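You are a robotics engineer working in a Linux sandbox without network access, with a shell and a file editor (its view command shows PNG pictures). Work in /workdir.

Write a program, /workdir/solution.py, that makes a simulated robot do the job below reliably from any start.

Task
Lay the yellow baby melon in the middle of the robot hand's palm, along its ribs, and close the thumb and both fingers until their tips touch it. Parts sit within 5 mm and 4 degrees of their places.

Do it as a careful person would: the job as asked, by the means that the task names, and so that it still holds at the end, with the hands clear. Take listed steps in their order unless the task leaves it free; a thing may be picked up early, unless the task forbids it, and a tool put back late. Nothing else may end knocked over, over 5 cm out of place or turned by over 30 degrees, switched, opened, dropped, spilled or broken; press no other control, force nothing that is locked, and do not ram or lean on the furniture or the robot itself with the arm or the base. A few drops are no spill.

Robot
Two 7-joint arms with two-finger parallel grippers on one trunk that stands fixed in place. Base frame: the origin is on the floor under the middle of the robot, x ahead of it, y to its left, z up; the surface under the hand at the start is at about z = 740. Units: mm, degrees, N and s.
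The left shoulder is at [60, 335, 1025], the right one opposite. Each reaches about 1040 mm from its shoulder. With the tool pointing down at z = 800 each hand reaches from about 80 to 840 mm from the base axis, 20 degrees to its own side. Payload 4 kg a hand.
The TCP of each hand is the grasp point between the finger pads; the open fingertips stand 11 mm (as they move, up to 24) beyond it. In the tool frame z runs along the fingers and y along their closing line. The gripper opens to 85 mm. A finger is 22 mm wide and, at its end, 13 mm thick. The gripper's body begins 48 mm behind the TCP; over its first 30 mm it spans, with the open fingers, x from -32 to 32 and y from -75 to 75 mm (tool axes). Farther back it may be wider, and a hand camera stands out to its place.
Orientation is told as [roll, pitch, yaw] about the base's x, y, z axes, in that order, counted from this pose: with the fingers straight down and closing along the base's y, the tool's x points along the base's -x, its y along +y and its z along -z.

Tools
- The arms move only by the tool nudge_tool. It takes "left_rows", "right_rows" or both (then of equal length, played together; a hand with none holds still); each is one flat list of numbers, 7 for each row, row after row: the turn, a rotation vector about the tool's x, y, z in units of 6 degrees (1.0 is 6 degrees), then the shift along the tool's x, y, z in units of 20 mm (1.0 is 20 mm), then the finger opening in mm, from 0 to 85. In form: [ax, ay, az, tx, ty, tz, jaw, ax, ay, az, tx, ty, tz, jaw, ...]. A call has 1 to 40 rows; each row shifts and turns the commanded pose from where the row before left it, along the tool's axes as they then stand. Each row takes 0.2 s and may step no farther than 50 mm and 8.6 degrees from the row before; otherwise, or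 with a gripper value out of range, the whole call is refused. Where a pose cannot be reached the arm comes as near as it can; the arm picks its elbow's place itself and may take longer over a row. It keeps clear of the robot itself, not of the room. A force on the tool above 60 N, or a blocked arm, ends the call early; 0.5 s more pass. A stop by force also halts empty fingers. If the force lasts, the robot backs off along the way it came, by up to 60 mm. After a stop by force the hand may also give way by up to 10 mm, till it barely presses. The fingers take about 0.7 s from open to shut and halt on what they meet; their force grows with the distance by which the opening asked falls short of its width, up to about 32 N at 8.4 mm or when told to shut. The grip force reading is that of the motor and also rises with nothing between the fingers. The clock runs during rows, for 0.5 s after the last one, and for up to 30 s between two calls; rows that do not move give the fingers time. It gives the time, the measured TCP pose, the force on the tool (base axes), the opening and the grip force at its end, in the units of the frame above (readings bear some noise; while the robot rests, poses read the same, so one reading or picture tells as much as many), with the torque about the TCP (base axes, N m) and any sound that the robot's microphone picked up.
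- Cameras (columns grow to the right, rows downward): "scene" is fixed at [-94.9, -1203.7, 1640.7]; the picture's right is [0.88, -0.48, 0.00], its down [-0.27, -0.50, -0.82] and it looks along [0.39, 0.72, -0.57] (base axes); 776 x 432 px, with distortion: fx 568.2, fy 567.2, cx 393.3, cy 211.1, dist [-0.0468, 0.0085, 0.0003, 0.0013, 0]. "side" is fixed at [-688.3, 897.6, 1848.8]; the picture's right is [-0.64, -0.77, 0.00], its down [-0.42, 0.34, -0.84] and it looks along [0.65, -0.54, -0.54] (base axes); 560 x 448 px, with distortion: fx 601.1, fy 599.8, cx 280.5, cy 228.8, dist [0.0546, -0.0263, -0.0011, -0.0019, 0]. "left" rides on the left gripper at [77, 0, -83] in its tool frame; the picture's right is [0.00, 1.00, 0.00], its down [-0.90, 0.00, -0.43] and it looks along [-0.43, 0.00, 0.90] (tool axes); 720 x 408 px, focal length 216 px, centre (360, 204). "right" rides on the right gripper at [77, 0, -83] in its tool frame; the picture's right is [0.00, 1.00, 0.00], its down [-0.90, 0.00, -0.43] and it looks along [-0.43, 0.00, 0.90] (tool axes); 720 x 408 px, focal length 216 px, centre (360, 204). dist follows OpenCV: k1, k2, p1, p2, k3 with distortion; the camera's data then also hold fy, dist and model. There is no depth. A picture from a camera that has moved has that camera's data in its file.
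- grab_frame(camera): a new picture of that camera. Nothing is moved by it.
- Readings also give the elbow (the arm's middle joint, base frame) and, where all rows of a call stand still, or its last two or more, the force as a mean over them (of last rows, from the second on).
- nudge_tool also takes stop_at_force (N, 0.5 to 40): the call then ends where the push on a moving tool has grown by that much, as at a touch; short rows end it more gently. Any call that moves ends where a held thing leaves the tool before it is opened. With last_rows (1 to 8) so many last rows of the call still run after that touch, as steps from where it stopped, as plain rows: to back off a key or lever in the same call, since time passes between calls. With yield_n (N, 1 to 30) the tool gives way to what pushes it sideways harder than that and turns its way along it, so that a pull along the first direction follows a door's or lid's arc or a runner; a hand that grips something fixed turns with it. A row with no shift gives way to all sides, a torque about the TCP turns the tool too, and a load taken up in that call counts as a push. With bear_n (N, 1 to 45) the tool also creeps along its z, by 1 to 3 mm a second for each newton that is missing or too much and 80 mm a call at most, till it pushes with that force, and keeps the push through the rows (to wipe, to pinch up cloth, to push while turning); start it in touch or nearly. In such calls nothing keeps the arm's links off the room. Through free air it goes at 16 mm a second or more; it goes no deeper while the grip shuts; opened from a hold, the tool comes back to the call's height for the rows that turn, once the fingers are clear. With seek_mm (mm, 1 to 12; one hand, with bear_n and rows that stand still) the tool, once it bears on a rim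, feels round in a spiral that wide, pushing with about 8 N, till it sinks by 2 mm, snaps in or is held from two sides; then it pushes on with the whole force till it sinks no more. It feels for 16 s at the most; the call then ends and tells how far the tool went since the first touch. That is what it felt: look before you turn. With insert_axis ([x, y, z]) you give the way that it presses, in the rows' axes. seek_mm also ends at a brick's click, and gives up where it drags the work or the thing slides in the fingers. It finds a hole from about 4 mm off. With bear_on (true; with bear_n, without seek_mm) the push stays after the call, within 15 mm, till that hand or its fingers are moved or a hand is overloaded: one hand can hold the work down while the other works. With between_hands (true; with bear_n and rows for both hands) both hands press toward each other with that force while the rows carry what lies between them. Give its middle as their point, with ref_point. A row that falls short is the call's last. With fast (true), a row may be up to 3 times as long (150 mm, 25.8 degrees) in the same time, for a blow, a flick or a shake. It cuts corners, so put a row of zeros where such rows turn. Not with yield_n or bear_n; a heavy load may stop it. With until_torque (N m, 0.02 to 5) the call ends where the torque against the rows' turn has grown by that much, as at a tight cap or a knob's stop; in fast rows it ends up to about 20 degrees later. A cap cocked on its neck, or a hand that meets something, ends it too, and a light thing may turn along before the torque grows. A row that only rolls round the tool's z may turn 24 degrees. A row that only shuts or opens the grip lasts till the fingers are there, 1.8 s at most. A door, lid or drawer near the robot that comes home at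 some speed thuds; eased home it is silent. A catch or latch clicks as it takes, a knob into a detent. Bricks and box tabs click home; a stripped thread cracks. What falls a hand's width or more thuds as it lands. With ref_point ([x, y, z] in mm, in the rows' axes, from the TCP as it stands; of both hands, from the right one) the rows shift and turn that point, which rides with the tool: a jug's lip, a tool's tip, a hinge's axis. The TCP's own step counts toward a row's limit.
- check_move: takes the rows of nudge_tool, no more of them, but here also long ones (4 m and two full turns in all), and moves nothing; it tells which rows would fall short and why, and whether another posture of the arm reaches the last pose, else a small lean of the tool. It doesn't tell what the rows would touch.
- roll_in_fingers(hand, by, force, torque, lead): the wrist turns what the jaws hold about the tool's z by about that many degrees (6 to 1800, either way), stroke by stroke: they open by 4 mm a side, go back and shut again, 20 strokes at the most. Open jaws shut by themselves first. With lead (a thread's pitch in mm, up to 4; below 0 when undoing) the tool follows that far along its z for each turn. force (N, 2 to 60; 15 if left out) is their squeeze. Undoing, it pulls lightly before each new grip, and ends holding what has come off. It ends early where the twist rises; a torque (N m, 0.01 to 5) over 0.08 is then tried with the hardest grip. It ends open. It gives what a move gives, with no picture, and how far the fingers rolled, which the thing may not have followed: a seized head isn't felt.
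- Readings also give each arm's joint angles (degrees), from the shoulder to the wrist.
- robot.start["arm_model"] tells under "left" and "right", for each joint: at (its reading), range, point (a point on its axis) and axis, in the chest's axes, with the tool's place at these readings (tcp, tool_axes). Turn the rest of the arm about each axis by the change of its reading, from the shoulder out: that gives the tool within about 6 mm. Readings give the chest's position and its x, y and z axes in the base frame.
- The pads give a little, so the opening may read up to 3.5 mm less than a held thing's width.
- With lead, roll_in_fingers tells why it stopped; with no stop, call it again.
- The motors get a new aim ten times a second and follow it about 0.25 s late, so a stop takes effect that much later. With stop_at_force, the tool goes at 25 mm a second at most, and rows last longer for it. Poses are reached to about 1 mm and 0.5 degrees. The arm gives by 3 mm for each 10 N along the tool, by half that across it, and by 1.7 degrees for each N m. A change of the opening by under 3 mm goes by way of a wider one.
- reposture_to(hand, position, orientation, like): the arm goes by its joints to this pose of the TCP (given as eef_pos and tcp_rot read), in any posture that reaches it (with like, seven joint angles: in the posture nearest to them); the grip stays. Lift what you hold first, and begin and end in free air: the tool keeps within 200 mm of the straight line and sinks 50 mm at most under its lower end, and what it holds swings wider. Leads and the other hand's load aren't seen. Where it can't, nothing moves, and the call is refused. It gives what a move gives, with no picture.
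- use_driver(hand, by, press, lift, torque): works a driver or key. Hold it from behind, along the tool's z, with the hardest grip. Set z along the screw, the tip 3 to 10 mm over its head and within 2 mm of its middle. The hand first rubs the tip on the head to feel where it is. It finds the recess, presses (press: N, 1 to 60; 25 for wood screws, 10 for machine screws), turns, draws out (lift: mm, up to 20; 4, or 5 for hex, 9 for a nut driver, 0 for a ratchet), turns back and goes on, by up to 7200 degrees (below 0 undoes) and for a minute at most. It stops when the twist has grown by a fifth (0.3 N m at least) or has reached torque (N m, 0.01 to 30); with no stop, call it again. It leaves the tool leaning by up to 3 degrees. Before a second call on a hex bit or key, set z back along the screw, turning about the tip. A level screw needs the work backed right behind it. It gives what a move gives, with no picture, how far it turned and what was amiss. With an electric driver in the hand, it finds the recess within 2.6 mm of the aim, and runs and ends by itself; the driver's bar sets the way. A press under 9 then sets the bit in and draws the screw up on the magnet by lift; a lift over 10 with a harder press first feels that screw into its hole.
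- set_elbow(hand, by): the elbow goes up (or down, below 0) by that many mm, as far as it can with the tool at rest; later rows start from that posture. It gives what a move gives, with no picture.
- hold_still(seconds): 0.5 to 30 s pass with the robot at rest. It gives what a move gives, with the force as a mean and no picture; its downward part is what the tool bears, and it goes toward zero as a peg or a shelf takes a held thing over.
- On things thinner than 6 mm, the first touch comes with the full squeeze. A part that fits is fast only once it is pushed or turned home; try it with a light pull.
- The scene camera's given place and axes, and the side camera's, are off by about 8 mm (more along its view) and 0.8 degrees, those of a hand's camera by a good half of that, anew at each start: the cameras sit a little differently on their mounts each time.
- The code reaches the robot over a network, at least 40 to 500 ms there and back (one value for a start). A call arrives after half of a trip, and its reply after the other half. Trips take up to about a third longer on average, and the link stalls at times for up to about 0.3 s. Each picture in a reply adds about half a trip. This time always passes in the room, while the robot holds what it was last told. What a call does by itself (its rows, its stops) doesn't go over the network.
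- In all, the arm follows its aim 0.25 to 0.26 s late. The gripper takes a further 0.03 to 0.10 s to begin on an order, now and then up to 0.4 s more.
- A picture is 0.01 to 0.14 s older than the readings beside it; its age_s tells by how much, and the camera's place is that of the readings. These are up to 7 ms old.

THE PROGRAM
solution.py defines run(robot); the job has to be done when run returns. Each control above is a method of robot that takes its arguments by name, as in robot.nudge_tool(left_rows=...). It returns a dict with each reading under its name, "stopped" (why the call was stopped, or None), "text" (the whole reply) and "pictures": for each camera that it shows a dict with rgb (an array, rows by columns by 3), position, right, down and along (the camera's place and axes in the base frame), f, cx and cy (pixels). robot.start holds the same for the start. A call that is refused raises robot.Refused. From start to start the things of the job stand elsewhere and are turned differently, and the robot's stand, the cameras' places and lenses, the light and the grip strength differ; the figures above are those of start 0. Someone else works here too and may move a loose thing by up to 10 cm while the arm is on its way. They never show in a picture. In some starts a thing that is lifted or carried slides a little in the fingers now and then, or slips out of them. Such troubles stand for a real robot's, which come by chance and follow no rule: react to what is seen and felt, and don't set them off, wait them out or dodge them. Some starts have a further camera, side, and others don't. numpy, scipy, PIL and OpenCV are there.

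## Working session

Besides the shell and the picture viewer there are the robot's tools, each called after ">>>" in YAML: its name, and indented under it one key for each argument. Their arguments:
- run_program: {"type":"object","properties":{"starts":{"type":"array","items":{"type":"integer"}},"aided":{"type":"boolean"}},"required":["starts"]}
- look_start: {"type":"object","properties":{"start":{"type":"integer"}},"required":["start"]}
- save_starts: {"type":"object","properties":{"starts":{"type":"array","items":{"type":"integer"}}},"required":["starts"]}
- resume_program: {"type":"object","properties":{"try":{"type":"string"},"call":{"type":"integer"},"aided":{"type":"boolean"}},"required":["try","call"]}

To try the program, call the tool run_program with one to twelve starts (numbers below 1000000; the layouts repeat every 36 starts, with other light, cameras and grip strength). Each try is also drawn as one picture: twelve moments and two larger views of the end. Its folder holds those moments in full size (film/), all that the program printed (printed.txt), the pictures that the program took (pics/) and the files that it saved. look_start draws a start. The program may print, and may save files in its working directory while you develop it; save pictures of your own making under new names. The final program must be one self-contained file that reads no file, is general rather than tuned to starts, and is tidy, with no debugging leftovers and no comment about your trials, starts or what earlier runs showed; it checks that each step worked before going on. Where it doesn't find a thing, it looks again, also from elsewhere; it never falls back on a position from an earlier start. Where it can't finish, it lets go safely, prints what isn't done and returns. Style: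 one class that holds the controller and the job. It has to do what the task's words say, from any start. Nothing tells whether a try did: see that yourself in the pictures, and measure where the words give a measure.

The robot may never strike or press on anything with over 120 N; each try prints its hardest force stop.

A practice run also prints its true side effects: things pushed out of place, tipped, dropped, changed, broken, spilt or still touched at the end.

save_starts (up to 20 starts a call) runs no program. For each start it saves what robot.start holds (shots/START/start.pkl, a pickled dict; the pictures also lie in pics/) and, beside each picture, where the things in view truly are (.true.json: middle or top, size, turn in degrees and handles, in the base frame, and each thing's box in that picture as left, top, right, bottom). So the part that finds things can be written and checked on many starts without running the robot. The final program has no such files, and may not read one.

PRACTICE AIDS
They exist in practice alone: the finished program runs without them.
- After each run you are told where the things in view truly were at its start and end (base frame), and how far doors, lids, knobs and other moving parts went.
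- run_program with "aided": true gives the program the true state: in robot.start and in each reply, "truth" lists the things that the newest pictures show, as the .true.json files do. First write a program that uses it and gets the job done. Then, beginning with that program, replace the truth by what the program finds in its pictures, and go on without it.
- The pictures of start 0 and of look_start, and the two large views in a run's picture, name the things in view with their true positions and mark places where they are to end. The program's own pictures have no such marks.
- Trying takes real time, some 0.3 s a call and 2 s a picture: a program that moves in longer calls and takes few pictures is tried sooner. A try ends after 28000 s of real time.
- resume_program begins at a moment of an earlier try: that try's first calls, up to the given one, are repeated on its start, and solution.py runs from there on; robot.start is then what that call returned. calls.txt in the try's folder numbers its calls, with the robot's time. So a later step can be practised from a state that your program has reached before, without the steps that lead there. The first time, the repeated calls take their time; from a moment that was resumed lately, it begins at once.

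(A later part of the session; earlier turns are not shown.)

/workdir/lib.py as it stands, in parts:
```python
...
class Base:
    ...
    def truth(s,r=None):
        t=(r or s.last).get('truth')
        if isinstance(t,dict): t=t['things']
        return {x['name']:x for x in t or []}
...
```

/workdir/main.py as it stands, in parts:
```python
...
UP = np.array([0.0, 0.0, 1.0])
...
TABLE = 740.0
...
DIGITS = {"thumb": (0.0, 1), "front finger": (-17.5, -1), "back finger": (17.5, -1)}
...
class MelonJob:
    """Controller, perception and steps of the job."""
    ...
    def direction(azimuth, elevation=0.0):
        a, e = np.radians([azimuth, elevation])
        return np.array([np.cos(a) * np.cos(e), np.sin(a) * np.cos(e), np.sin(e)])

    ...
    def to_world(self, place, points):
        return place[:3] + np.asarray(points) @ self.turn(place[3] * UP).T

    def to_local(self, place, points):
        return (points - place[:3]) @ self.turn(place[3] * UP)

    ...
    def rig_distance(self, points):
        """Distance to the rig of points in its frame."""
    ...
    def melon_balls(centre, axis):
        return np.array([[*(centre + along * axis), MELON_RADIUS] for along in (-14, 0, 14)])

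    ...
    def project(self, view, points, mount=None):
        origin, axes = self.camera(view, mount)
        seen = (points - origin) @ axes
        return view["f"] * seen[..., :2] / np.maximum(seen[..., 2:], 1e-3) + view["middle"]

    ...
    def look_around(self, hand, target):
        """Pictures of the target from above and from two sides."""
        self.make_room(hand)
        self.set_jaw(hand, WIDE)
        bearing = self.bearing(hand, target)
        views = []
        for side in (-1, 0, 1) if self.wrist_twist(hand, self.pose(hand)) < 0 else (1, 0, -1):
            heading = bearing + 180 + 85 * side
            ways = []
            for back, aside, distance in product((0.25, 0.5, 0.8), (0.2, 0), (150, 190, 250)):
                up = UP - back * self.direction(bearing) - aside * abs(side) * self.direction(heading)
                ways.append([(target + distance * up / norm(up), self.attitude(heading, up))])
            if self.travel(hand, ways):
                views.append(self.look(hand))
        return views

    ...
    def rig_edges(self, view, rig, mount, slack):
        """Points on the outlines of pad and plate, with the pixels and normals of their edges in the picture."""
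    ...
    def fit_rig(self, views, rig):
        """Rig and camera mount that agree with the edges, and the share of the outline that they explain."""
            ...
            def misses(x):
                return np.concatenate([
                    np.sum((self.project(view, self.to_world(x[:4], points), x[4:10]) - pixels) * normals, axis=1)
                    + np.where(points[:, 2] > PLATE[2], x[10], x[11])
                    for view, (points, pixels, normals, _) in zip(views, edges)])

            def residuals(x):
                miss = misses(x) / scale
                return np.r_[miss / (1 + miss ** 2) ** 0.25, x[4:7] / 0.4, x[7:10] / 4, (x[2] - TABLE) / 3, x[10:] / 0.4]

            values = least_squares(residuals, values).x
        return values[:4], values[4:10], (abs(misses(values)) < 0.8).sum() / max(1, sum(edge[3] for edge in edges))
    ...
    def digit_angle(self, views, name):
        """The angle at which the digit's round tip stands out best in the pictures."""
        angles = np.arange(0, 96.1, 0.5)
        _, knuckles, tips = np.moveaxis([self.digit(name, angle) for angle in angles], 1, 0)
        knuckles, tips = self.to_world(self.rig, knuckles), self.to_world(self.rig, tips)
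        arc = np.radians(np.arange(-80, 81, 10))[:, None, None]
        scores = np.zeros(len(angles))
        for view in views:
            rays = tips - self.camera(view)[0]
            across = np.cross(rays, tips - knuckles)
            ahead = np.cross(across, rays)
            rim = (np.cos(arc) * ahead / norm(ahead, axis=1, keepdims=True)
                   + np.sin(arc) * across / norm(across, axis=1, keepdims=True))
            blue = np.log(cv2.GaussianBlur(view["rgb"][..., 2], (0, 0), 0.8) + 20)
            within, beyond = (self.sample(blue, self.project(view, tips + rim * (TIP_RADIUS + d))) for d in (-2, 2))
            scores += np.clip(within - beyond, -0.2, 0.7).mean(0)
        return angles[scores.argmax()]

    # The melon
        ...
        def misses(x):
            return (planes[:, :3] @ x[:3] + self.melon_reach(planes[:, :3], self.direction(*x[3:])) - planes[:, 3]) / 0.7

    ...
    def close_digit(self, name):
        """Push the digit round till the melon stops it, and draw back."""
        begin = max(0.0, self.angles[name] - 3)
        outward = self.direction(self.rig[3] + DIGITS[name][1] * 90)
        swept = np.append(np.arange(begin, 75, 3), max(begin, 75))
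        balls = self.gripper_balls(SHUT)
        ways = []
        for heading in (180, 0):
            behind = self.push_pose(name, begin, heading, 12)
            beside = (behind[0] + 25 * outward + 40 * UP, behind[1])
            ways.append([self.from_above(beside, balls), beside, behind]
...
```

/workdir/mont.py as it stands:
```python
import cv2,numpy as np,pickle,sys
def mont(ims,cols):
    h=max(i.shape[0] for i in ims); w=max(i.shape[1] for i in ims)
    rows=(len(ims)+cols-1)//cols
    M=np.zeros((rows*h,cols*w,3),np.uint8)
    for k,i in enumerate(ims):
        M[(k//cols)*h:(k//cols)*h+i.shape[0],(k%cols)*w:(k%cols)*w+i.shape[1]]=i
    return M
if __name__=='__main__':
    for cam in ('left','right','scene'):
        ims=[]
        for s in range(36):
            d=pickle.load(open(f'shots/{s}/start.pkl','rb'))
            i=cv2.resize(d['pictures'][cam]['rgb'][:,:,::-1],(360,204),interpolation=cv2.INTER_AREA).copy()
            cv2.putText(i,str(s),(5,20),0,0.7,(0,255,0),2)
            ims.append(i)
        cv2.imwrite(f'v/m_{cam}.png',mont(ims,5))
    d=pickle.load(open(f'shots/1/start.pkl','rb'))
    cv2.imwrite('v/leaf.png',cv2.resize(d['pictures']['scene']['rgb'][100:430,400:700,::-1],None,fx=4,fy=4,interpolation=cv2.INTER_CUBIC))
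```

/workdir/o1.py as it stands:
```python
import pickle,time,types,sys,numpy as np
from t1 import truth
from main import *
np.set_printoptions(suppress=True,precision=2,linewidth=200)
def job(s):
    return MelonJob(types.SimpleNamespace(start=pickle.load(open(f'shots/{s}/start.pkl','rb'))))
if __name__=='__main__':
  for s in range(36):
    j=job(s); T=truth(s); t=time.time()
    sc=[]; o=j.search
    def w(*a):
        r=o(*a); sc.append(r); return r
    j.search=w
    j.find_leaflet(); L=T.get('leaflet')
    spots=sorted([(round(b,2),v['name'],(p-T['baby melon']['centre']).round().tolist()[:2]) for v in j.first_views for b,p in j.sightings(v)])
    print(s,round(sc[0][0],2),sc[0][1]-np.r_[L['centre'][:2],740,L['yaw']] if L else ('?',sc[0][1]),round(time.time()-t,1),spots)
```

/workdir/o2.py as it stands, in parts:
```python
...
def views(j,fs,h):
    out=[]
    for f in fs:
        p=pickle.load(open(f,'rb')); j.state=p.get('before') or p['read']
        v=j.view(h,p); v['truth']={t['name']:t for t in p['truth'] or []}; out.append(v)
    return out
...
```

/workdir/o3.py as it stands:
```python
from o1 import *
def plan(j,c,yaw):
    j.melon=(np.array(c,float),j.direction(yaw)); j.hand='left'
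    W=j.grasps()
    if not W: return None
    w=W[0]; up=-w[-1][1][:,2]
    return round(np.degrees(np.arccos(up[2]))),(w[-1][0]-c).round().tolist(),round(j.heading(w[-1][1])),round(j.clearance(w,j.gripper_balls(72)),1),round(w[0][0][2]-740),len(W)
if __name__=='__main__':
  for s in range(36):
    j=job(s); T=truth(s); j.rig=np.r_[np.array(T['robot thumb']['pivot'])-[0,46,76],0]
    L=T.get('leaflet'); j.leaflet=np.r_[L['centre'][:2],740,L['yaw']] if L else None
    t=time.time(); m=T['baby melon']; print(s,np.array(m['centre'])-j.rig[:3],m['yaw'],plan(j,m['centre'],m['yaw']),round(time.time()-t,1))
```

```bash
cd /workdir; cat > o4.py <<'E'
from o2 import *
import cv2
from mont import mont
ims=[]
for s in (3,13,22,35):
    j=job(s); V=views(j,sorted(glob.glob(f'runs/009_start{s}/p*.pkl'))[:8],'left'); T=truth(s)
    C=np.r_[np.array(T['robot thumb']['pivot'])-[0,46,76],0]
    W=[V[i] for i in (0,1,3)]
    r,m,sh=j.fit_rig(W,C); print(s,r-C,m); print('  4 views',j.fit_rig(V[:4],C)[0]-C)
    for v in W:
        P,px,n,_=j.rig_edges(v,r,m,0); uv=j.project(v,j.to_world(r,P),m); e=np.sum((px-uv)*n,1)
        out=[]
        for (x,y,z) in (PAD,PLATE):
            for ax,val in ((0,x),(0,-x),(1,y),(1,-y)):
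                k=(P[:,ax]==val)&(P[:,2]==z); out.append(e[k].mean() if k.any() else np.nan)
        print('    cam',j.to_local(r,v['origin']).round(),np.array(out))
        c=j.project(v,j.to_world(r,[0,0,45]),m).astype(int); x0,y0=c[0]-80,max(c[1]-75,0)
        im=cv2.resize(v['rgb'][y0:y0+150,x0:x0+160,::-1].astype(np.uint8),None,fx=4,fy=4,interpolation=cv2.INTER_CUBIC)
        for q in px: cv2.circle(im,tuple(int(a) for a in (q-[x0,y0]+.5)*4),1,(0,255,0),-1)
        if s in (13,22): ims.append(im)
cv2.imwrite('v/a.png',mont(ims,3))
E
python o4.py
```

```text
3 [ 0.86 -0.58 -3.09  0.27] [-0.12  0.05 -0.44  2.58 -3.33 13.76]
  4 views [ 0.86 -0.34  0.05  0.21]
    cam [ -1.  -2. 355.] [-0.44 -0.36 -0.37 -0.41 -0.85 -0.98 -0.62 -0.37]
    cam [-84.  86. 294.] [-0.42 -0.43 -0.63 -0.5  -1.38 -0.8  -0.54 -0.96]
    cam [-66. -77. 304.] [-0.51 -0.47 -0.54 -0.67   nan -0.79 -0.95 -0.63]
13 [ 0.75 -0.1  -4.75  0.46] [ 0.03 -0.08 -0.3  -2.01 -0.23  0.82]
  4 views [ 0.8   0.29 -0.23  0.18]
    cam [ -0.   1. 359.] [-0.12 -0.26 -0.34 -0.32 -0.88 -0.82 -0.54 -0.25]
    cam [-85.  86. 296.] [-0.27 -0.18 -0.45 -0.43 -1.13 -0.96 -0.6  -0.67]
    cam [-66. -77. 304.] [-0.37 -0.26 -0.52 -0.49   nan -0.91 -0.72 -0.65]
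22 [-0.67  0.98 -4.99  0.19] [-0.21  0.08  0.05  4.71  0.18 13.76]
  4 views [-0.72  1.3   0.05  0.1 ]
    cam [ -1.   2. 356.] [-0.36 -0.44 -0.36 -0.3  -0.91 -1.02 -0.52 -0.34]
    cam [-84.  86. 297.] [-0.23 -0.2  -0.48 -0.42 -1.03 -0.83 -0.41 -0.71]
    cam [-66. -75. 306.] [-0.37 -0.21 -0.59 -0.55   nan -0.9  -0.72 -0.62]
35 [ 0.41 -2.18 -5.98  0.04] [-0.03 -0.16 -0.01  1.08 -5.46  9.05]
  4 views [ 0.27 -1.8  -0.57  0.1 ]
    cam [  3.  -0. 361.] [-0.25 -0.3  -0.4  -0.38 -1.19 -1.24 -0.75 -0.28]
    cam [-86.  86. 296.] [-0.37 -0.32 -0.49 -0.48 -1.28 -1.08 -0.66 -0.79]
    cam [-65. -78. 305.] [-0.48 -0.41 -0.67 -0.71   nan -1.09 -1.03 -0.83]
```

View /workdir/v/a.png

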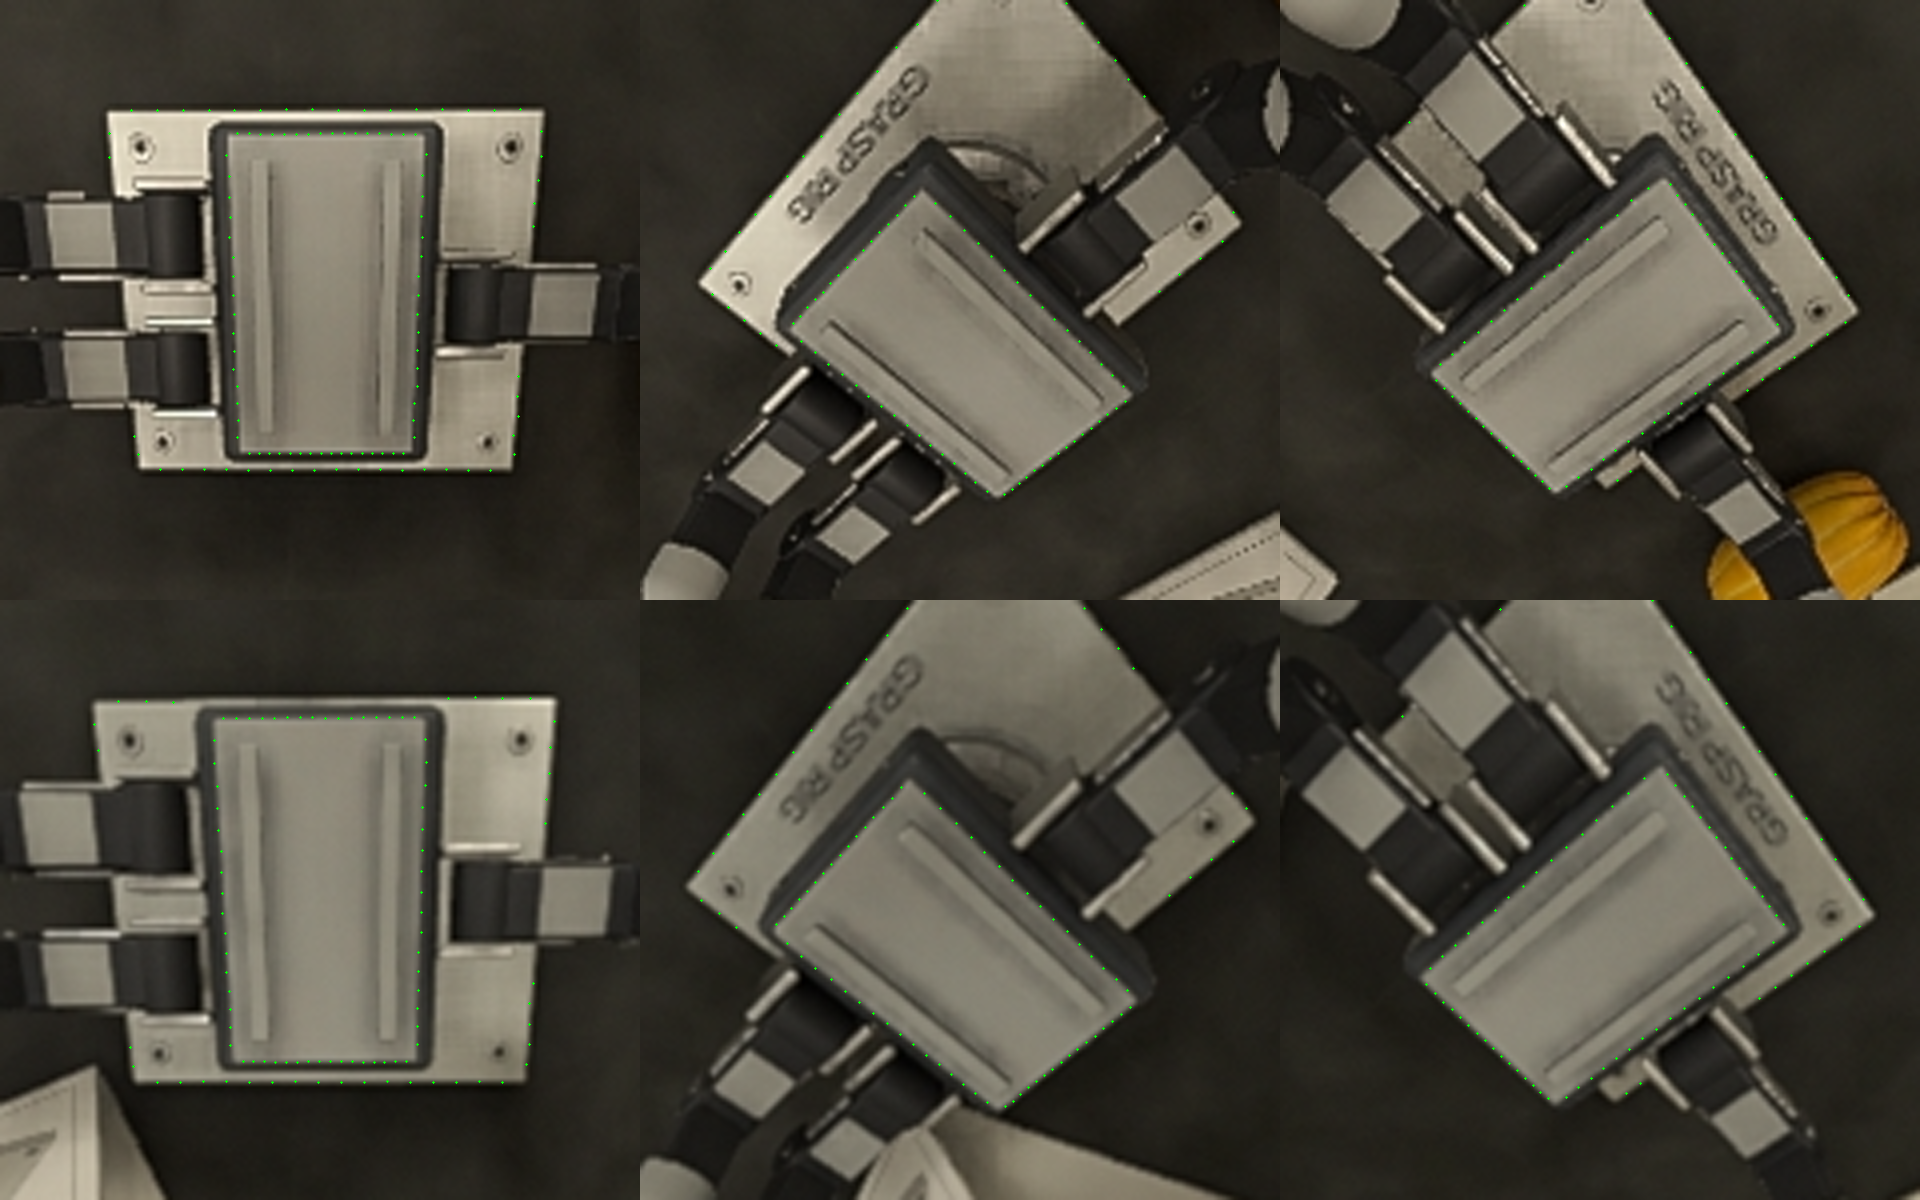

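```bash
cd /workdir; python - <<'E'
s=open('main.py').read()
s=s.replace('''                miss = misses(x) / scale
                return np.r_[miss / (1 + miss ** 2) ** 0.25, x[4:7] / 0.4, x[7:10] / 4, (x[2] - TABLE) / 3, x[10:] / 0.4]
''','''                miss = misses(x) / scale
                expected = np.r_[x[4:7] / 0.4, x[7:10] / 5, (x[2] - TABLE) / 2.5, x[10:] / 0.6]
                return np.r_[0.3 * miss / (1 + miss ** 2) ** 0.25, expected]
''')
s=s.replace('''            for back, aside, distance in product((0.25, 0.5, 0.8), (0.2, 0), (150, 190, 250)):
                up = UP - back * self.direction(bearing) - aside * abs(side) * self.direction(heading)
''','''            for back, distance in product((0.2, 0.45, 0.75), (150, 190, 250)):
                up = UP - back * self.direction(bearing) + (-0.22 if side else 0.25) * self.direction(heading)
''')
s=s.replace("begin = max(0.0, self.angles[name] - 3)","begin = max(0.0, self.angles[name] - 15)")
s=s.replace("        return angles[scores.argmax()]\n","        angle = angles[scores.argmax()]\n        return angle if angle > 20 else 0.0\n")
open('main.py','w').write(s)
E
sed -i 's/np.arccos(up\[2\])/np.arccos(min(1,up[2]))/' o3.py; python o2.py | cut -c1-200| head -9; python o3.py | tail -9
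cat > o5.py <<'E'
from o3 import *
j=job(0); j.rig=np.array([420,-120,740,0.])
for yaw in (0,45,90):
    print('yaw',yaw)
    for y in (160,140,120,105,70,35,0,-35,-70,-105,-120,-140,-160):
        row=''
        for x in (0,-20,-45,-70,-90,-105,-125):
            c=np.array([x,y,27.]); b=j.melon_balls(c,j.direction(yaw))
            if (j.rig_distance(b[:,:3])-21).min()<0: row+='   #'; continue
            r=plan(j,c+j.rig[:3],yaw); row+='%4s'%(r[0] if r else '-')
        print('%5d'%y,row,flush=True)
E
timeout 560 python o5.py
```

```text
3 [ 1.  1.  0. -1.] [ 0.83 -0.32  0.24  0.06] [-0.14 -0.02 -0.24  2.89 -0.68  8.3 ] 0.99 1.0 [0.0, 0.0, 0.0] (array([ 1.01,  0.86, -1.85]), np.float64(0.6), np.float64(-0.01))
4 [ 4. -2.  0. -2.] [-0.93 -1.11 -0.94  0.26] [ 0.14  0.1  -0.06  1.62 -3.71  4.78] 0.98 1.1 [0.0, 0.0, 0.0] (array([-0.35, -0.36, -2.46]), np.float64(0.6), np.float64(0.04))
8 [ 1. -2.  0. -1.] [-0.59 -0.09 -1.18 -0.31] [ 0.07 -0.17 -0.13 -1.14 -0.05  6.72] 0.97 0.9 [0.0, 0.0, 0.0] (array([-0.41, -0.11, -0.75]), np.float64(-0.4), np.float64(0.01))
13 [ 1.  4.  0. -2.] [ 0.81  0.06 -2.57  0.32] [ 0.01 -0.11 -0.17 -1.94  1.46 -2.56] 0.99 1.1 [0.0, 0.0, 0.0] (array([ 0.47,  0.53, -5.39]), np.float64(-0.4), np.float64(0.01))
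17 [ 1.  4.  0. -3.] [-1.47 -0.17  0.18  0.11] [ 0.15 -0.11 -0.04  0.02 -2.39  4.56] 0.97 1.2 [0.0, 0.0, 0.0] (array([-1.11, -0.41, -2.72]), np.float64(0.1), np.float64(0.01))
22 [-5. -2.  0.  0.] [-0.72  1.18 -1.22  0.17] [-0.26  0.13  0.07  4.7   3.03  7.58] 0.99 1.1 [0.0, 0.0, 0.0] (array([-0.03,  1.78, -3.2 ]), np.float64(1.0), np.float64(0.03))
31 [ 4. -5.  0.  0.] [-1.04  0.36  1.76  0.06] [ 0.22 -0.24 -0.11  3.9  -1.65  7.07] 0.97 1.0 [0.0, 0.0, 0.0] (array([-0.71, -0.65, -0.05]), np.float64(-0.3), np.float64(-0.01))
35 [ 4. -2.  0. -2.] [ 0.38 -1.92 -1.72  0.14] [-0.03 -0.02  0.01  0.66 -2.17  2.46] 0.99 0.9 [0.0, 0.0, 0.0] (array([ 0.57, -1.31, -2.81]), np.float64(0.2), np.float64(-0.02))
[ 369.08 -119.75  739.55    0.04] 0.9159192825112108
27 [-111.  263.   27.] -97.0 (0, [0.0, 0.0, 4.0], 83, np.float64(14.7), 121, 12) 1.1
28 [-120.  332.   27.] -97.0 (0, [0.0, 0.0, 4.0], 83, np.float64(14.7), 121, 12) 1.0
29 [ 96. 189.  27.] -27.0 (0, [0.0, 0.0, 4.0], 153, np.float64(14.7), 121, 12) 1.4
30 [-64. 134.  27.] -110.0 (25, [0.0, 0.0, 4.0], -110, np.float64(9.8), 128, 12) 1.3
31 [ 66. 326.  27.] 66.0 (0, [0.0, 0.0, 4.0], -114, np.float64(14.7), 121, 12) 1.3
32 [  7. 230.  26.] 148.0 (0, [0.0, 0.0, 5.0], 148, np.float64(14.7), 121, 12) 1.5
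33 [131. 265.  27.] -56.0 (0, [0.0, 0.0, 4.0], 124, np.float64(14.7), 121, 12) 1.3
34 [159. 159.  27.] -128.0 (0, [0.0, 0.0, 4.0], -128, np.float64(14.7), 121, 12) 1.6
35 [202. 155.  26.] 49.0 (0, [0.0, 0.0, 5.0], -131, np.float64(14.7), 121, 12) 1.1
yaw 0
  160   45  25   0   0   0   0   0
  140   55  35  15   0   0   0   0
  120   45  35  25  15   0   0   0
  105    -  65  65  15   0   0   0
   70    #   #   #   #   0   0   0
   35    #   #   #   #   0   0   0
    0    #   #   #   #   0   0   0
  -35    #   #   #   #   0   0   0
  -70    #   #   #   #   0   0   0
 -105    -  65  65  15  15   0   0
 -120   65  45  25  25  15   0   0
 -140   55  45  25  15   0   0   0
 -160   55  45  15   0   0   0   0
yaw 45
  160   15  15  25  15   0   0   0
  140   25  35  45  25   0   0   0
  120   45  45  55  15   0   0   0
  105   55  55  65  65   0   0   0
   70    #   #   #   #  35  25   0
   35    #   #   #   #  35  25   0
    0    #   #   #   #   0   0   0
  -35    #   #   #   #   0   0   0
  -70    #   #   #   #  15   0   0
 -105   55  55  35  15   0   0   0
 -120   45  45  35  25   0   0   0
 -140   35  25  25  15  15   0   0
 -160   15  15  15  15   0   0   0
yaw 90
  160   25  15   0   0   0   0   0
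  140   35  25  15  15   0   0   0
  120   45  35  25  25  15   0   0
  105   55  45  45  35  25   0   0
   70    #   #   #   #  35   0   0
   35    #   #   #   #  65  15  25
    0    #   #   #   #   -   -   0
  -35    #   #   #   #   -  65  25
  -70    #   #   #   #  65  45   0
 -105   55  55  45  35  35  25   0
 -120   35  45  35  25  25  15   0
 -140   25  35  25  15  15   0   0
 -160   25  25  15   0   0   0   0
```

```bash
cd /workdir; cat > dev.py <<'E'


import pickle, traceback
def run(robot):
    np.set_printoptions(suppress=True, precision=1, linewidth=200)
    log = open("log.txt", "w")
    def say(*a): print(*a, file=log, flush=True)
    T = {}
    def note(r):
        t = r.get("truth")
        if isinstance(t, dict): t = t["things"]
        for x in t or []: T[x["name"]] = x
    def tr():
        m = T.get("baby melon")
        return (m["centre"], m["yaw"], m["tilt"], [T.get("robot " + n, {}).get("now") for n in DIGITS]) if m else ""
    class Spy:
        Refused = robot.Refused
        start = robot.start
        n = 0; pics = 0
        def __getattr__(self, name):
            f = getattr(robot, name)
            def call(**k):
                Spy.n += 1
                try: r = f(**k)
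                except robot.Refused as e:
                    say("     REFUSED", name, e); raise
                note(r)
                if name == "check_move": say("     check", r["text"][:150])
                elif name == "grab_frame":
                    Spy.pics += 1
                    pic = dict(r["pictures"][k["camera"]]); pic.update(truth=r.get("truth"), cam=k["camera"], before={a: b for a, b in job.state.items() if a not in ("pictures", "truth")})
                    pickle.dump(pic, open("p%02d.pkl" % Spy.pics, "wb")); say("     pic", Spy.pics, tr())
                else:
                    h = k.get("hand") or ("left" if "left_rows" in k else "right" if "right_rows" in k else "")
                    if h: say("    ", Spy.n, "t", r["time"], h[0], len(k.get(h + "_rows", [])) // 7, r[h + "_eef_pos"], r[h + "_tcp_rot"], "F", r[h + "_contact_force"], "o", r[h + "_opening"], "j", [round(a) for a in r[h + "_joint angles"]], "e", round(r[h + "_elbow"][2]), (r["stopped"] or "")[:60], r.get("sound") or "", tr())
                    else: say("     hold", r["left_contact_force"], r["right_contact_force"])
                return r
            return call
    note(robot.start)
    job = MelonJob(Spy())
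    def wrap(name, show):
        f = getattr(job, name)
        def g(*a, **k):
            if show is None: say(name, *a)
            r = f(*a, **k)
            if show: say(name, "->", show(r))
            return r
        setattr(job, name, g)
    def mel(m): return None if m is None else (m[0], round(float(np.degrees(np.arctan2(m[1][1], m[1][0]))), 1), round(float(np.degrees(np.arcsin(m[1][2]))), 1))
    for n in ("pick", "lay", "close_digit", "withdraw", "survey"): wrap(n, None)
    wrap("fit_rig", lambda r: (r[0], r[1], round(r[2], 2)))
    wrap("fit_melon", mel); wrap("still_there", str); wrap("pick", str); wrap("lay", str)
    wrap("measure_melon", lambda r: (r, mel(job.melon), job.melon and job.to_local(job.rig, job.melon[0]), [float(a) for a in job.angles.values()]))
    wrap("gap", lambda r: round(float(r), 1))
    try: job.run()
    except Exception:
        traceback.print_exc(); say(traceback.format_exc())
    print("t", job.state["time"], "calls", Spy.n, "pics", Spy.pics)
E
cat main.py dev.py > solution.py
```

```text
(no output)
```

>>> run_program:
  starts: [0]
  aided: true

```text
start 0: the program ran to its end; ended at 289 s after 138 calls; force stops 0; side effects: none; picture: runs/010_start0/film.png
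truly, at the start (base frame, mm): baby melon middle [455.0, 258.0, 767.0], turned -44.0 degrees; robot back finger middle [387.0, -200.0, 826.0], turned to -0.0 degrees (shut 0.0, open 96.0); robot thumb middle [370.0, -40.0, 826.0], turned to -0.0 degrees (shut 0.0, open 96.0); robot front finger middle [352.0, -200.0, 826.0], turned to -0.0 degrees (shut 0.0, open 96.0); melon rest middle [340.0, 130.0, 744.0], turned -90.0 degrees
truly, at the end (base frame, mm): baby melon middle [370.0, -120.0, 851.0], turned 1.0 degrees; robot front finger middle [352.0, -161.0, 851.0], turned to 80.8 degrees (shut 0.0, open 96.0); robot back finger middle [387.0, -161.0, 851.0], turned to 81.3 degrees (shut 0.0, open 96.0); leaflet middle [673.0, -474.0, 873.0], turned -91.0 degrees
truly, parts that move: robot back finger turns from 0 (shut) to 96 (open) degrees: -0 at the start, -0 to 81.3 on the way, 81.3 at the end; robot thumb turns from 0 (shut) to 96 (open) degrees: -0 at the start, -0 to 81.6 on the way, 80.5 at the end; robot front finger turns from 0 (shut) to 96 (open) degrees: -0 at the start, -0 to 80.8 on the way, 80.8 at the end
The melon lies in the palm, and the thumb and both fingers touch it.
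t 288.8 calls 138 pics 17
```

```bash
cd /workdir; cut -c1-230 runs/010_start0/log.txt | head -120
```

```text
     1 t 5.4 l 1 [409.2, 209.9, 1100.7] [0.0, 0.0, 0.0] F [0.5, 0.0, -0.3] o 85.4 j [2, 9, -20, 88, 3, 84, 158] e 1443   ([455.0, 258.0, 767.0], -44.0, 1, [-0.0, -0.0, -0.0])
     2 t 14.2 l 0 [339.6, 475.4, 1099.6] [0.0, -0.1, -153.3] F [-0.7, 0.5, -0.1] o 85.4 j [-17, 0, 11, 96, 0, 84, 1] e 1444   ([455.0, 258.0, 767.0], -44.0, 1, [-0.0, -0.0, -0.0])
     3 t 15.1 r 1 [419.6, -117.8, 1099.8] [0.0, -0.1, -0.1] F [-0.4, -0.1, -0.1] o 85.3 j [7, 17, -33, 79, 9, 86, 141] e 1429   ([455.0, 258.0, 767.0], -44.0, 1, [-0.0, -0.0, -0.0])
     4 t 23.0 r 0 [339.9, -475.1, 1099.3] [-0.1, -0.1, 153.2] F [-0.2, 0.4, 0.3] o 85.3 j [-21, 0, 6, 96, 0, 83, 1] e 1446   ([455.0, 258.0, 767.0], -44.0, 1, [-0.0, -0.0, -0.0])
survey
     check every row is in reach
     6 t 32.5 l 19 [389.9, -81.5, 966.3] [11.2, -10.9, -151.1] F [-0.8, -0.1, -0.5] o 85.4 j [32, 29, -17, 86, -6, 57, -74] e 1396   ([455.0, 258.0, 767.0], -44.0, 1, [-0.0, -0.0, -0.0])
     pic 1 ([455.0, 258.0, 767.0], -44.0, 1, [-0.0, -0.0, -0.0])
     check every row is in reach
     9 t 36.7 l 14 [345.0, -68.8, 960.9] [0.2, 24.3, 125.2] F [-0.4, 1.0, 0.7] o 85.4 j [29, 18, -31, 111, 20, 31, -18] e 1425   ([455.0, 258.0, 767.0], -44.0, 1, [-0.0, -0.0, -0.0])
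     pic 2 ([455.0, 258.0, 767.0], -44.0, 1, [-0.0, -0.0, -0.0])
     check every row is in reach
     12 t 41.0 l 14 [339.8, -116.8, 967.2] [-11.1, -11.2, 41.2] F [-0.9, -0.6, 0.6] o 85.4 j [39, 35, -44, 86, 42, 69, 46] e 1373   ([455.0, 258.0, 767.0], -44.0, 1, [-0.0, -0.0, -0.0])
     pic 3 ([455.0, 258.0, 767.0], -44.0, 1, [-0.0, -0.0, -0.0])
fit_rig -> (array([ 369.1, -121.3,  740.1,    0.2]), array([ 0.4,  0.1,  0. ,  3.7, -2.9, -1.7]), np.float64(1.0))
survey
     check every row is in reach
     15 t 46.4 l 14 [434.4, 277.7, 912.2] [-11.1, -11.3, 92.1] F [-0.5, 0.6, -0.3] o 85.4 j [-4, 18, -29, 118, 34, 46, 41] e 1426   ([455.0, 258.0, 767.0], -44.0, 1, [-0.0, -0.0, -0.0])
     pic 4 ([455.0, 258.0, 767.0], -44.0, 1, [-0.0, -0.0, -0.0])
     check every row is in reach
     18 t 50.6 l 14 [406.6, 309.8, 900.6] [0.0, 24.6, 175.4] F [0.4, 0.0, 0.1] o 85.4 j [-14, 7, -17, 140, 8, 9, -6] e 1444   ([455.0, 258.0, 767.0], -44.0, 1, [-0.0, -0.0, -0.0])
     pic 5 ([455.0, 258.0, 767.0], -44.0, 1, [-0.0, -0.0, -0.0])
     check every row is in reach
     21 t 54.8 l 14 [442.5, 340.0, 910.7] [11.3, -11.4, -99.9] F [0.1, 0.5, -0.9] o 85.4 j [-20, 17, -8, 118, -19, 41, -54] e 1427   ([455.0, 258.0, 767.0], -44.0, 1, [-0.0, -0.0, -0.0])
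     pic 6 ([455.0, 258.0, 767.0], -44.0, 1, [-0.0, -0.0, -0.0])
fit_melon -> (array([454.1, 258.2, 765.9]), 136.5, 0.7)
     check every row is in reach
     24 t 57.4 l 4 [432.7, 293.3, 911.0] [11.3, -11.2, -107.2] F [0.7, 0.2, -0.6] o 85.4 j [-15, 16, -10, 119, -18, 40, -55] e 1432   ([455.0, 258.0, 767.0], -44.0, 1, [-0.0, -0.0, -0.0])
     pic 7 ([455.0, 258.0, 767.0], -44.0, 1, [-0.0, -0.0, -0.0])
     check every row is in reach
     27 t 61.8 l 14 [394.0, 270.7, 901.4] [-0.1, 24.4, 168.7] F [-0.3, -0.6, -0.3] o 85.4 j [-10, 6, -20, 141, 10, 10, -8] e 1444   ([455.0, 258.0, 767.0], -44.0, 1, [-0.0, -0.0, -0.0])
     pic 8 ([455.0, 258.0, 767.0], -44.0, 1, [-0.0, -0.0, -0.0])
     check every row is in reach
     30 t 66.0 l 14 [422.9, 231.3, 910.2] [-10.7, -11.3, 84.8] F [0.5, 0.2, 0.9] o 85.4 j [-1, 19, -35, 118, 37, 47, 39] e 1420   ([455.0, 258.0, 767.0], -44.0, 1, [-0.0, -0.0, -0.0])
     pic 9 ([455.0, 258.0, 767.0], -44.0, 1, [-0.0, -0.0, -0.0])
fit_melon -> (array([453.7, 257.1, 766. ]), -43.8, -1.2)
measure_melon -> (True, (array([453.7, 257.1, 766. ]), -43.8, -1.2), array([ 86.2, 378. ,  25.9]), [0.0, 0.0, 0.0])
pick
     32 t 69.8 l 4 [422.9, 231.5, 910.4] [-10.8, -11.3, 84.9] F [-0.4, 0.1, 0.0] o 72.6 j [-1, 19, -35, 118, 36, 47, 38] e 1422   ([455.0, 258.0, 767.0], -44.0, 1, [-0.0, -0.0, -0.0])
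     check every row is in reach
     34 t 72.8 l 10 [455.8, 256.8, 860.4] [0.0, -0.9, 136.3] F [0.2, -0.2, -0.7] o 72.6 j [-7, 30, -25, 109, 18, 46, 16] e 1392   ([455.0, 258.0, 767.0], -44.0, 1, [-0.0, -0.0, -0.0])
     35 t 74.0 l 2 [454.5, 255.1, 860.8] [0.1, -1.4, 136.1] F [0.5, -0.3, -0.3] o 72.6 j [-7, 30, -25, 109, 18, 46, 16] e 1391   ([455.0, 258.0, 767.0], -44.0, 1, [-0.0, -0.0, -0.0])
     pic 10 ([455.0, 258.0, 767.0], -44.0, 1, [-0.0, -0.0, -0.0])
fit_melon -> (array([454.2, 256.6, 765.4]), 137.0, -1.4)
still_there -> True
     37 t 79.2 l 19 [454.6, 256.5, 771.3] [0.0, -1.0, 136.2] F [1.0, -0.3, -0.3] o 72.6 j [-2, 40, -19, 114, 24, 31, 10] e 1350   ([455.0, 258.0, 767.0], -44.0, 1, [-0.0, -0.0, -0.0])
     pic 11 ([455.0, 258.0, 767.0], -44.0, 1, [-0.0, -0.0, -0.0])
fit_melon -> (array([454.6, 256.8, 763.2]), 136.6, -1.7)
still_there -> True
     39 t 82.0 l 4 [454.6, 256.6, 771.4] [-0.1, -0.9, 136.2] F [0.7, 0.4, -0.1] o 53.5 j [-2, 40, -19, 114, 24, 31, 10] e 1349   ([454.0, 257.0, 767.0], -44.0, 1, [-0.0, -0.0, -0.0])
     40 t 84.7 l 10 [454.3, 256.0, 861.0] [0.0, -1.3, 136.2] F [-0.1, 0.0, -0.7] o 53.5 j [-6, 30, -25, 109, 18, 46, 16] e 1394   ([454.0, 257.0, 857.0], -44.0, 2, [-0.0, -0.0, -0.0])
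pick -> True
lay
     check every row is in reach
     42 t 91.0 l 26 [369.5, -120.5, 900.4] [0.0, 0.3, 180.0] F [0.2, -0.2, -1.3] o 53.5 j [46, 40, -17, 77, 13, 64, -65] e 1346   ([369.0, -121.0, 896.0], 0.0, 1, [-0.0, -0.0, -0.0])
     43 t 92.5 l 4 [370.3, -121.6, 880.3] [0.0, 0.3, -179.6] F [-0.3, -0.7, -1.3] o 53.5 j [45, 42, -18, 79, 14, 61, -66] e 1337   ([369.0, -122.0, 876.0], 1.0, 2, [-0.0, -0.0, -0.0])
     44 t 93.5 l 1 [370.7, -121.8, 879.2] [-0.2, -0.1, -179.6] F [-0.1, 0.2, -1.1] o 53.5 j [45, 42, -18, 78, 14, 62, -66] e 1334   ([370.0, -122.0, 874.0], 1.0, 1, [-0.0, -0.0, -0.0])
     45 t 99.4 l 33 [370.8, -121.4, 855.5] [0.0, 0.3, -179.6] F [0.7, 0.8, 0.4] o 53.5 j [46, 44, -18, 80, 14, 58, -67] e 1331 stopped in row 26 (left hand): the force on the tool changed  ([370.0, -121.0, 851.0], 1.0, 1, [-0.0, -
     46 t 101.2 l 4 [370.8, -121.4, 855.5] [0.0, 0.3, -179.6] F [0.0, 0.4, 0.2] o 72.4 j [46, 44, -18, 80, 14, 58, -67] e 1331   ([370.0, -121.0, 851.0], 1.0, 2, [-0.0, -0.0, -0.0])
     47 t 103.7 l 9 [370.5, -122.0, 945.9] [0.1, 0.3, -179.6] F [-0.9, 0.4, 0.1] o 72.4 j [46, 38, -18, 73, 12, 71, -65] e 1359   ([370.0, -121.0, 851.0], 1.0, 2, [-0.0, -0.0, -0.0])
lay -> True
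     48 t 105.5 l 4 [370.3, -121.9, 944.6] [0.0, 0.3, 179.9] F [-0.4, -1.2, 0.7] o 85.2 j [46, 38, -18, 73, 12, 71, -64] e 1355   ([370.0, -121.0, 851.0], 1.0, 2, [-0.0, -0.0, -0.0])
     check every row is in reach
     50 t 108.1 l 7 [381.2, -82.2, 996.9] [11.4, -11.2, -152.0] F [-0.1, -0.3, -0.1] o 85.2 j [32, 27, -18, 84, -6, 62, -74] e 1402   ([370.0, -121.0, 851.0], 1.0, 2, [-0.0, -0.0, -0.0])
     pic 12 ([370.0, -121.0, 851.0], 1.0, 2, [-0.0, -0.0, -0.0])
     check every row is in reach
     53 t 112.2 l 14 [333.8, -68.9, 987.1] [0.1, 24.1, 124.4] F [0.0, 1.2, 0.6] o 85.2 j [28, 16, -34, 109, 17, 35, -15] e 1431   ([370.0, -121.0, 851.0], 1.0, 2, [-0.0, -0.0, -0.0])
     pic 13 ([370.0, -121.0, 851.0], 1.0, 2, [-0.0, -0.0, -0.0])
     check every row is in reach
     56 t 116.4 l 14 [328.9, -117.6, 995.8] [-11.2, -11.1, 40.0] F [0.1, -0.1, 0.4] o 85.2 j [39, 33, -46, 84, 41, 72, 48] e 1378   ([370.0, -121.0, 851.0], 1.0, 2, [-0.0, -0.0, -0.0])
     pic 14 ([370.0, -121.0, 851.0], 1.0, 2, [-0.0, -0.0, -0.0])
fit_melon -> (array([ 369.8, -122.4,  849.4]), 0.7, -2.9)
measure_melon -> (True, (array([ 369.8, -122.4,  849.4]), 0.7, -2.9), array([  0.7,  -1.1, 109.3]), [0.0, 0.0, 0.0])
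close_digit thumb
     58 t 119.5 l 4 [328.9, -117.4, 995.8] [-11.2, -11.1, 40.1] F [-0.2, -0.4, -0.2] o 0.0 j [39, 33, -46, 84, 41, 72, 48] e 1378   ([370.0, -121.0, 851.0], 1.0, 2, [-0.0, -0.0, -0.0])
     check every row is in reach
     60 t 124.9 l 22 [368.5, 53.7, 883.0] [40.2, 0.2, -179.9] F [0.8, 0.6, -0.1] o 0.0 j [-26, 40, -58, 128, -20, 13, -1] e 1349   ([370.0, -121.0, 851.0], 1.0, 2, [-0.0, -0.0, -0.0])
     61 t 125.9 l 1 [368.7, 53.5, 883.1] [40.0, -0.2, -179.9] F [0.0, -0.4, -0.8] o 0.0 j [-26, 40, -57, 127, -20, 14, -1] e 1349   ([370.0, -121.0, 851.0], 1.0, 2, [-0.0, -0.0, -0.0])
     62 t 134.6 l 40 [368.5, -22.5, 902.6] [3.8, 0.1, -179.3] F [-0.8, 1.0, 3.6] o 0.0 j [41, 29, -9, 98, 2, 51, -51] e 1395   ([370.0, -121.0, 851.0], 1.0, 2, [36.2, -0.0, -0.0])
     63 t 138.0 l 13 [368.5, -66.7, 913.6] [0.2, 0.1, -179.4] F [-0.6, 0.9, 3.2] o 0.0 j [47, 33, -8, 86, 5, 60, -56] e 1376   ([370.0, -121.0, 851.0], 1.0, 2, [70.0, -0.0, -0.0])
     64 t 139.8 l 5 [369.1, -68.2, 913.0] [0.2, 0.1, -179.4] F [-1.1, 0.3, 2.7] o 0.0 j [47, 33, -8, 86, 5, 60, -56] e 1375   ([370.0, -121.0, 851.0], 1.0, 2, [71.4, -0.0, -0.0])
     65 t 141.5 l 5 [369.5, -69.1, 912.1] [0.1, 0.1, -179.3] F [-0.3, -0.1, 1.8] o 0.0 j [47, 34, -7, 86, 5, 60, -57] e 1376   ([370.0, -121.0, 851.0], 1.0, 2, [72.7, -0.0, -0.0])
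     66 t 143.2 l 5 [369.3, -69.9, 911.8] [0.1, 0.1, -179.3] F [1.6, 0.6, 3.0] o 0.0 j [48, 34, -7, 86, 5, 60, -57] e 1375   ([370.0, -121.0, 851.0], 1.0, 2, [73.3, -0.0, -0.0])
     67 t 145.0 l 5 [368.5, -71.5, 911.5] [0.1, 0.0, -179.4] F [-0.1, 0.1, -1.3] o 0.0 j [48, 34, -7, 86, 5, 61, -57] e 1374   ([370.0, -121.0, 851.0], 1.0, 2, [74.9, -0.0, -0.0])
     68 t 146.8 l 5 [368.7, -73.7, 912.0] [0.1, 0.1, -179.3] F [0.7, 1.0, 0.2] o 0.0 j [48, 34, -7, 85, 5, 61, -57] e 1373   ([370.0, -121.0, 851.0], 1.0, 2, [76.1, -0.0, -0.0])
     69 t 148.5 l 5 [368.7, -73.8, 912.0] [0.1, 0.1, -179.3] F [0.6, -0.3, 1.1] o 0.0 j [48, 34, -7, 85, 5, 61, -57] e 1374   ([370.0, -121.0, 851.0], 1.0, 2, [76.2, -0.0, -0.0])
     70 t 150.3 l 5 [368.9, -75.0, 911.3] [0.1, 0.0, -179.4] F [-0.2, -0.1, 1.8] o 0.0 j [48, 34, -7, 85, 5, 61, -57] e 1373   ([370.0, -121.0, 851.0], 1.0, 2, [77.5, -0.0, -0.0])
     71 t 152.1 l 5 [368.7, -76.7, 911.0] [0.1, 0.1, -179.3] F [0.9, 1.2, 0.9] o 0.0 j [48, 34, -7, 85, 5, 61, -57] e 1375   ([370.0, -121.0, 851.0], 1.0, 2, [78.6, -0.0, -0.0])
     72 t 153.9 l 5 [368.8, -77.8, 910.5] [0.1, 0.0, -179.4] F [-0.5, -0.2, 1.3] o 0.0 j [48, 35, -7, 85, 5, 61, -57] e 1372   ([370.0, -121.0, 851.0], 1.0, 2, [79.9, -0.0, -0.0])
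     73 t 155.7 l 5 [368.6, -78.8, 910.6] [0.1, 0.1, -179.3] F [-0.1, 0.8, 0.5] o 0.0 j [48, 35, -7, 85, 5, 61, -57] e 1373   ([370.0, -121.0, 851.0], 1.0, 2, [80.5, -0.0, -0.0])
     74 t 157.7 l 5 [368.5, -80.2, 910.3] [0.1, 0.1, -179.3] F [0.0, -0.3, 0.7] o 0.0 j [48, 35, -7, 84, 5, 61, -57] e 1370   ([370.0, -121.0, 851.0], 1.0, 1, [81.6, -0.0, -0.0])
     75 t 159.4 l 5 [368.7, -80.6, 910.4] [0.0, 0.0, -179.3] F [-1.2, 2.5, -0.5] o 0.0 j [48, 35, -7, 84, 5, 61, -58] e 1370   ([370.0, -121.0, 851.0], 1.0, 1, [81.6, -0.0, -0.0])
     hold [0.2, 1.7, 0.7] [1.0, 0.9, 0.0]
     77 t 162.8 l 5 [368.8, -80.9, 910.2] [-0.1, 0.0, -179.4] F [-2.2, 3.6, 2.3] o 0.0 j [48, 35, -7, 84, 5, 61, -58] e 1369   ([370.0, -121.0, 851.0], 0.0, 1, [81.6, -0.0, -0.0])
     hold [-2.1, 3.5, 1.7] [0.5, -0.6, 0.0]
     79 t 166.4 l 7 [369.4, -66.0, 938.2] [0.0, 0.0, -179.8] F [-0.2, 0.0, 0.2] o 0.0 j [47, 32, -8, 84, 4, 64, -56] e 1382   ([370.0, -121.0, 851.0], 0.0, 1, [81.6, -0.0, -0.0])
close_digit front finger
     check every row is in reach
     81 t 171.3 l 19 [340.5, 476.5, 1100.1] [0.2, -0.1, -153.6] F [0.9, 0.3, -0.1] o 0.0 j [-2, 0, 26, 97, 0, 84, 2] e 1450   ([370.0, -121.0, 851.0], 0.0, 1, [81.6, -0.0, -0.0])
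     82 t 173.7 r 4 [340.0, -474.9, 1099.3] [-0.1, -0.1, 153.3] F [-0.8, 0.6, -1.4] o 0.0 j [-21, 0, 6, 96, 0, 83, 1] e 1446   ([370.0, -121.0, 851.0], 0.0, 1, [81.6, -0.0, -0.0])
     check every row is in reach
     84 t 176.9 r 11 [353.0, -296.1, 884.3] [-40.0, -0.2, -179.8] F [-0.2, -1.2, -0.1] o 0.0 j [-29, 27, 0, 125, -41, 58, 62] e 1400   ([370.0, -121.0, 851.0], 0.0, 1, [81.6, -0.0, -0.0])
     85 t 177.8 r 1 [352.3, -297.3, 883.2] [-40.0, -0.2, -179.9] F [0.3, 1.1, 0.7] o 0.0 j [-29, 27, 0, 125, -41, 58, 62] e 1398   ([370.0, -121.0, 851.0], 0.0, 1, [81.6, -0.0, -0.0])
     86 t 186.6 r 40 [352.1, -218.8, 902.3] [-4.0, 0.5, -179.7] F [0.7, -1.5, 2.0] o 0.0 j [20, 12, 3, 124, -6, 43, -12] e 1436   ([370.0, -121.0, 851.0], 0.0, 1, [81.6, 33.8, -0.0])
     87 t 190.0 r 13 [350.9, -175.4, 914.5] [-0.2, 0.6, -179.7] F [-0.5, -1.2, 7.7] o 0.0 j [29, 13, 2, 120, 0, 47, -27] e 1434   ([370.0, -121.0, 851.0], 0.0, 1, [81.6, 66.4, -0.0])
     88 t 191.8 r 5 [351.0, -173.9, 914.2] [-0.3, 0.6, -179.7] F [-1.2, 0.4, 7.3] o 0.0 j [30, 13, 2, 119, 0, 47, -27] e 1433   ([370.0, -121.0, 851.0], 0.0, 1, [81.6, 67.5, -0.0])
     89 t 193.5 r 5 [351.1, -173.0, 914.2] [-0.3, 0.6, -179.8] F [-0.9, 0.4, 7.1] o 0.0 j [30, 13, 2, 119, 0, 47, -27] e 1433   ([370.0, -121.0, 851.0], 0.0, 1, [81.6, 68.2, -0.0])
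     90 t 195.2 r 5 [351.0, -170.9, 914.1] [-0.3, 0.6, -179.8] F [-1.4, -0.7, 7.6] o 0.0 j [30, 13, 2, 119, 0, 47, -28] e 1432   ([370.0, -121.0, 851.0], 0.0, 1, [81.6, 69.8, -0.0])
     91 t 197.0 r 5 [351.1, -170.0, 914.0] [-0.3, 0.6, -179.8] F [-0.9, 0.2, 7.1] o 0.0 j [30, 13, 2, 119, 0, 47, -28] e 1432   ([370.0, -121.0, 851.0], 0.0, 1, [81.6, 70.6, -0.0])
     92 t 198.8 r 5 [351.2, -168.6, 913.9] [-0.3, 0.6, -179.8] F [-1.5, 0.9, 6.6] o 0.0 j [30, 13, 2, 119, 0, 47, -28] e 1434   ([370.0, -121.0, 851.0], 0.0, 1, [81.6, 71.6, -0.0])
     93 t 200.5 r 5 [351.0, -167.1, 913.6] [-0.3, 0.6, -179.7] F [-0.9, -0.1, 7.4] o 0.0 j [30, 13, 2, 119, 0, 47, -28] e 1434   ([370.0, -121.0, 851.0], 0.0, 1, [81.6, 72.7, -0.0])
     94 t 202.3 r 5 [351.0, -166.1, 913.5] [-0.3, 0.6, -179.7] F [-0.8, 0.1, 5.6] o 0.0 j [30, 13, 2, 119, 0, 47, -28] e 1434   ([370.0, -121.0, 851.0], 0.0, 1, [81.6, 73.6, -0.0])
     95 t 204.1 r 5 [351.1, -164.5, 913.2] [-0.3, 0.7, -179.7] F [-1.5, 0.7, 5.0] o 0.0 j [31, 14, 2, 119, 0, 47, -29] e 1434   ([370.0, -121.0, 851.0], 0.0, 1, [81.6, 74.7, -0.0])
     96 t 205.8 r 5 [351.0, -163.2, 912.9] [-0.3, 0.7, -179.7] F [-1.1, -0.2, 5.6] o 0.0 j [31, 14, 2, 119, 0, 47, -29] e 1433   ([370.0, -121.0, 851.0], 0.0, 1, [81.6, 75.7, -0.0])
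     97 t 207.5 r 5 [351.1, -162.2, 913.0] [-0.3, 0.6, -179.8] F [0.0, 0.5, 4.6] o 0.0 j [31, 14, 1, 119, 0, 47, -29] e 1434   ([370.0, -121.0, 851.0], 0.0, 1, [81.6, 76.6, -0.0])
     98 t 209.3 r 5 [351.1, -160.1, 912.2] [-0.3, 0.7, -179.8] F [-0.4, 0.1, 6.4] o 0.0 j [31, 14, 1, 118, 0, 47, -29] e 1434   ([370.0, -121.0, 851.0], 0.0, 1, [81.6, 78.1, -0.0])
     99 t 211.1 r 5 [351.3, -159.4, 910.9] [-0.3, 0.6, -179.8] F [-1.0, 0.3, 4.3] o 0.0 j [31, 14, 1, 118, 0, 47, -30] e 1433   ([370.0, -121.0, 851.0], 0.0, 1, [81.4, 80.2, -0.0])
     100 t 212.9 r 5 [351.3, -159.2, 910.8] [-0.2, 0.6, -179.8] F [-0.5, -1.7, 5.5] o 0.0 j [31, 14, 1, 118, 0, 47, -30] e 1433   ([370.0, -121.0, 851.0], 0.0, 1, [81.4, 80.3, -0.0])
     101 t 214.6 r 5 [351.2, -158.6, 910.5] [-0.1, 0.6, -179.9] F [0.1, -4.2, 4.4] o 0.0 j [32, 14, 1, 118, 0, 47, -30] e 1431   ([371.0, -121.0, 851.0], 0.0, 1, [81.2, 80.6, -0.0])
     hold [0.7, -0.1, -0.4] [0.9, -3.1, 5.7]
```

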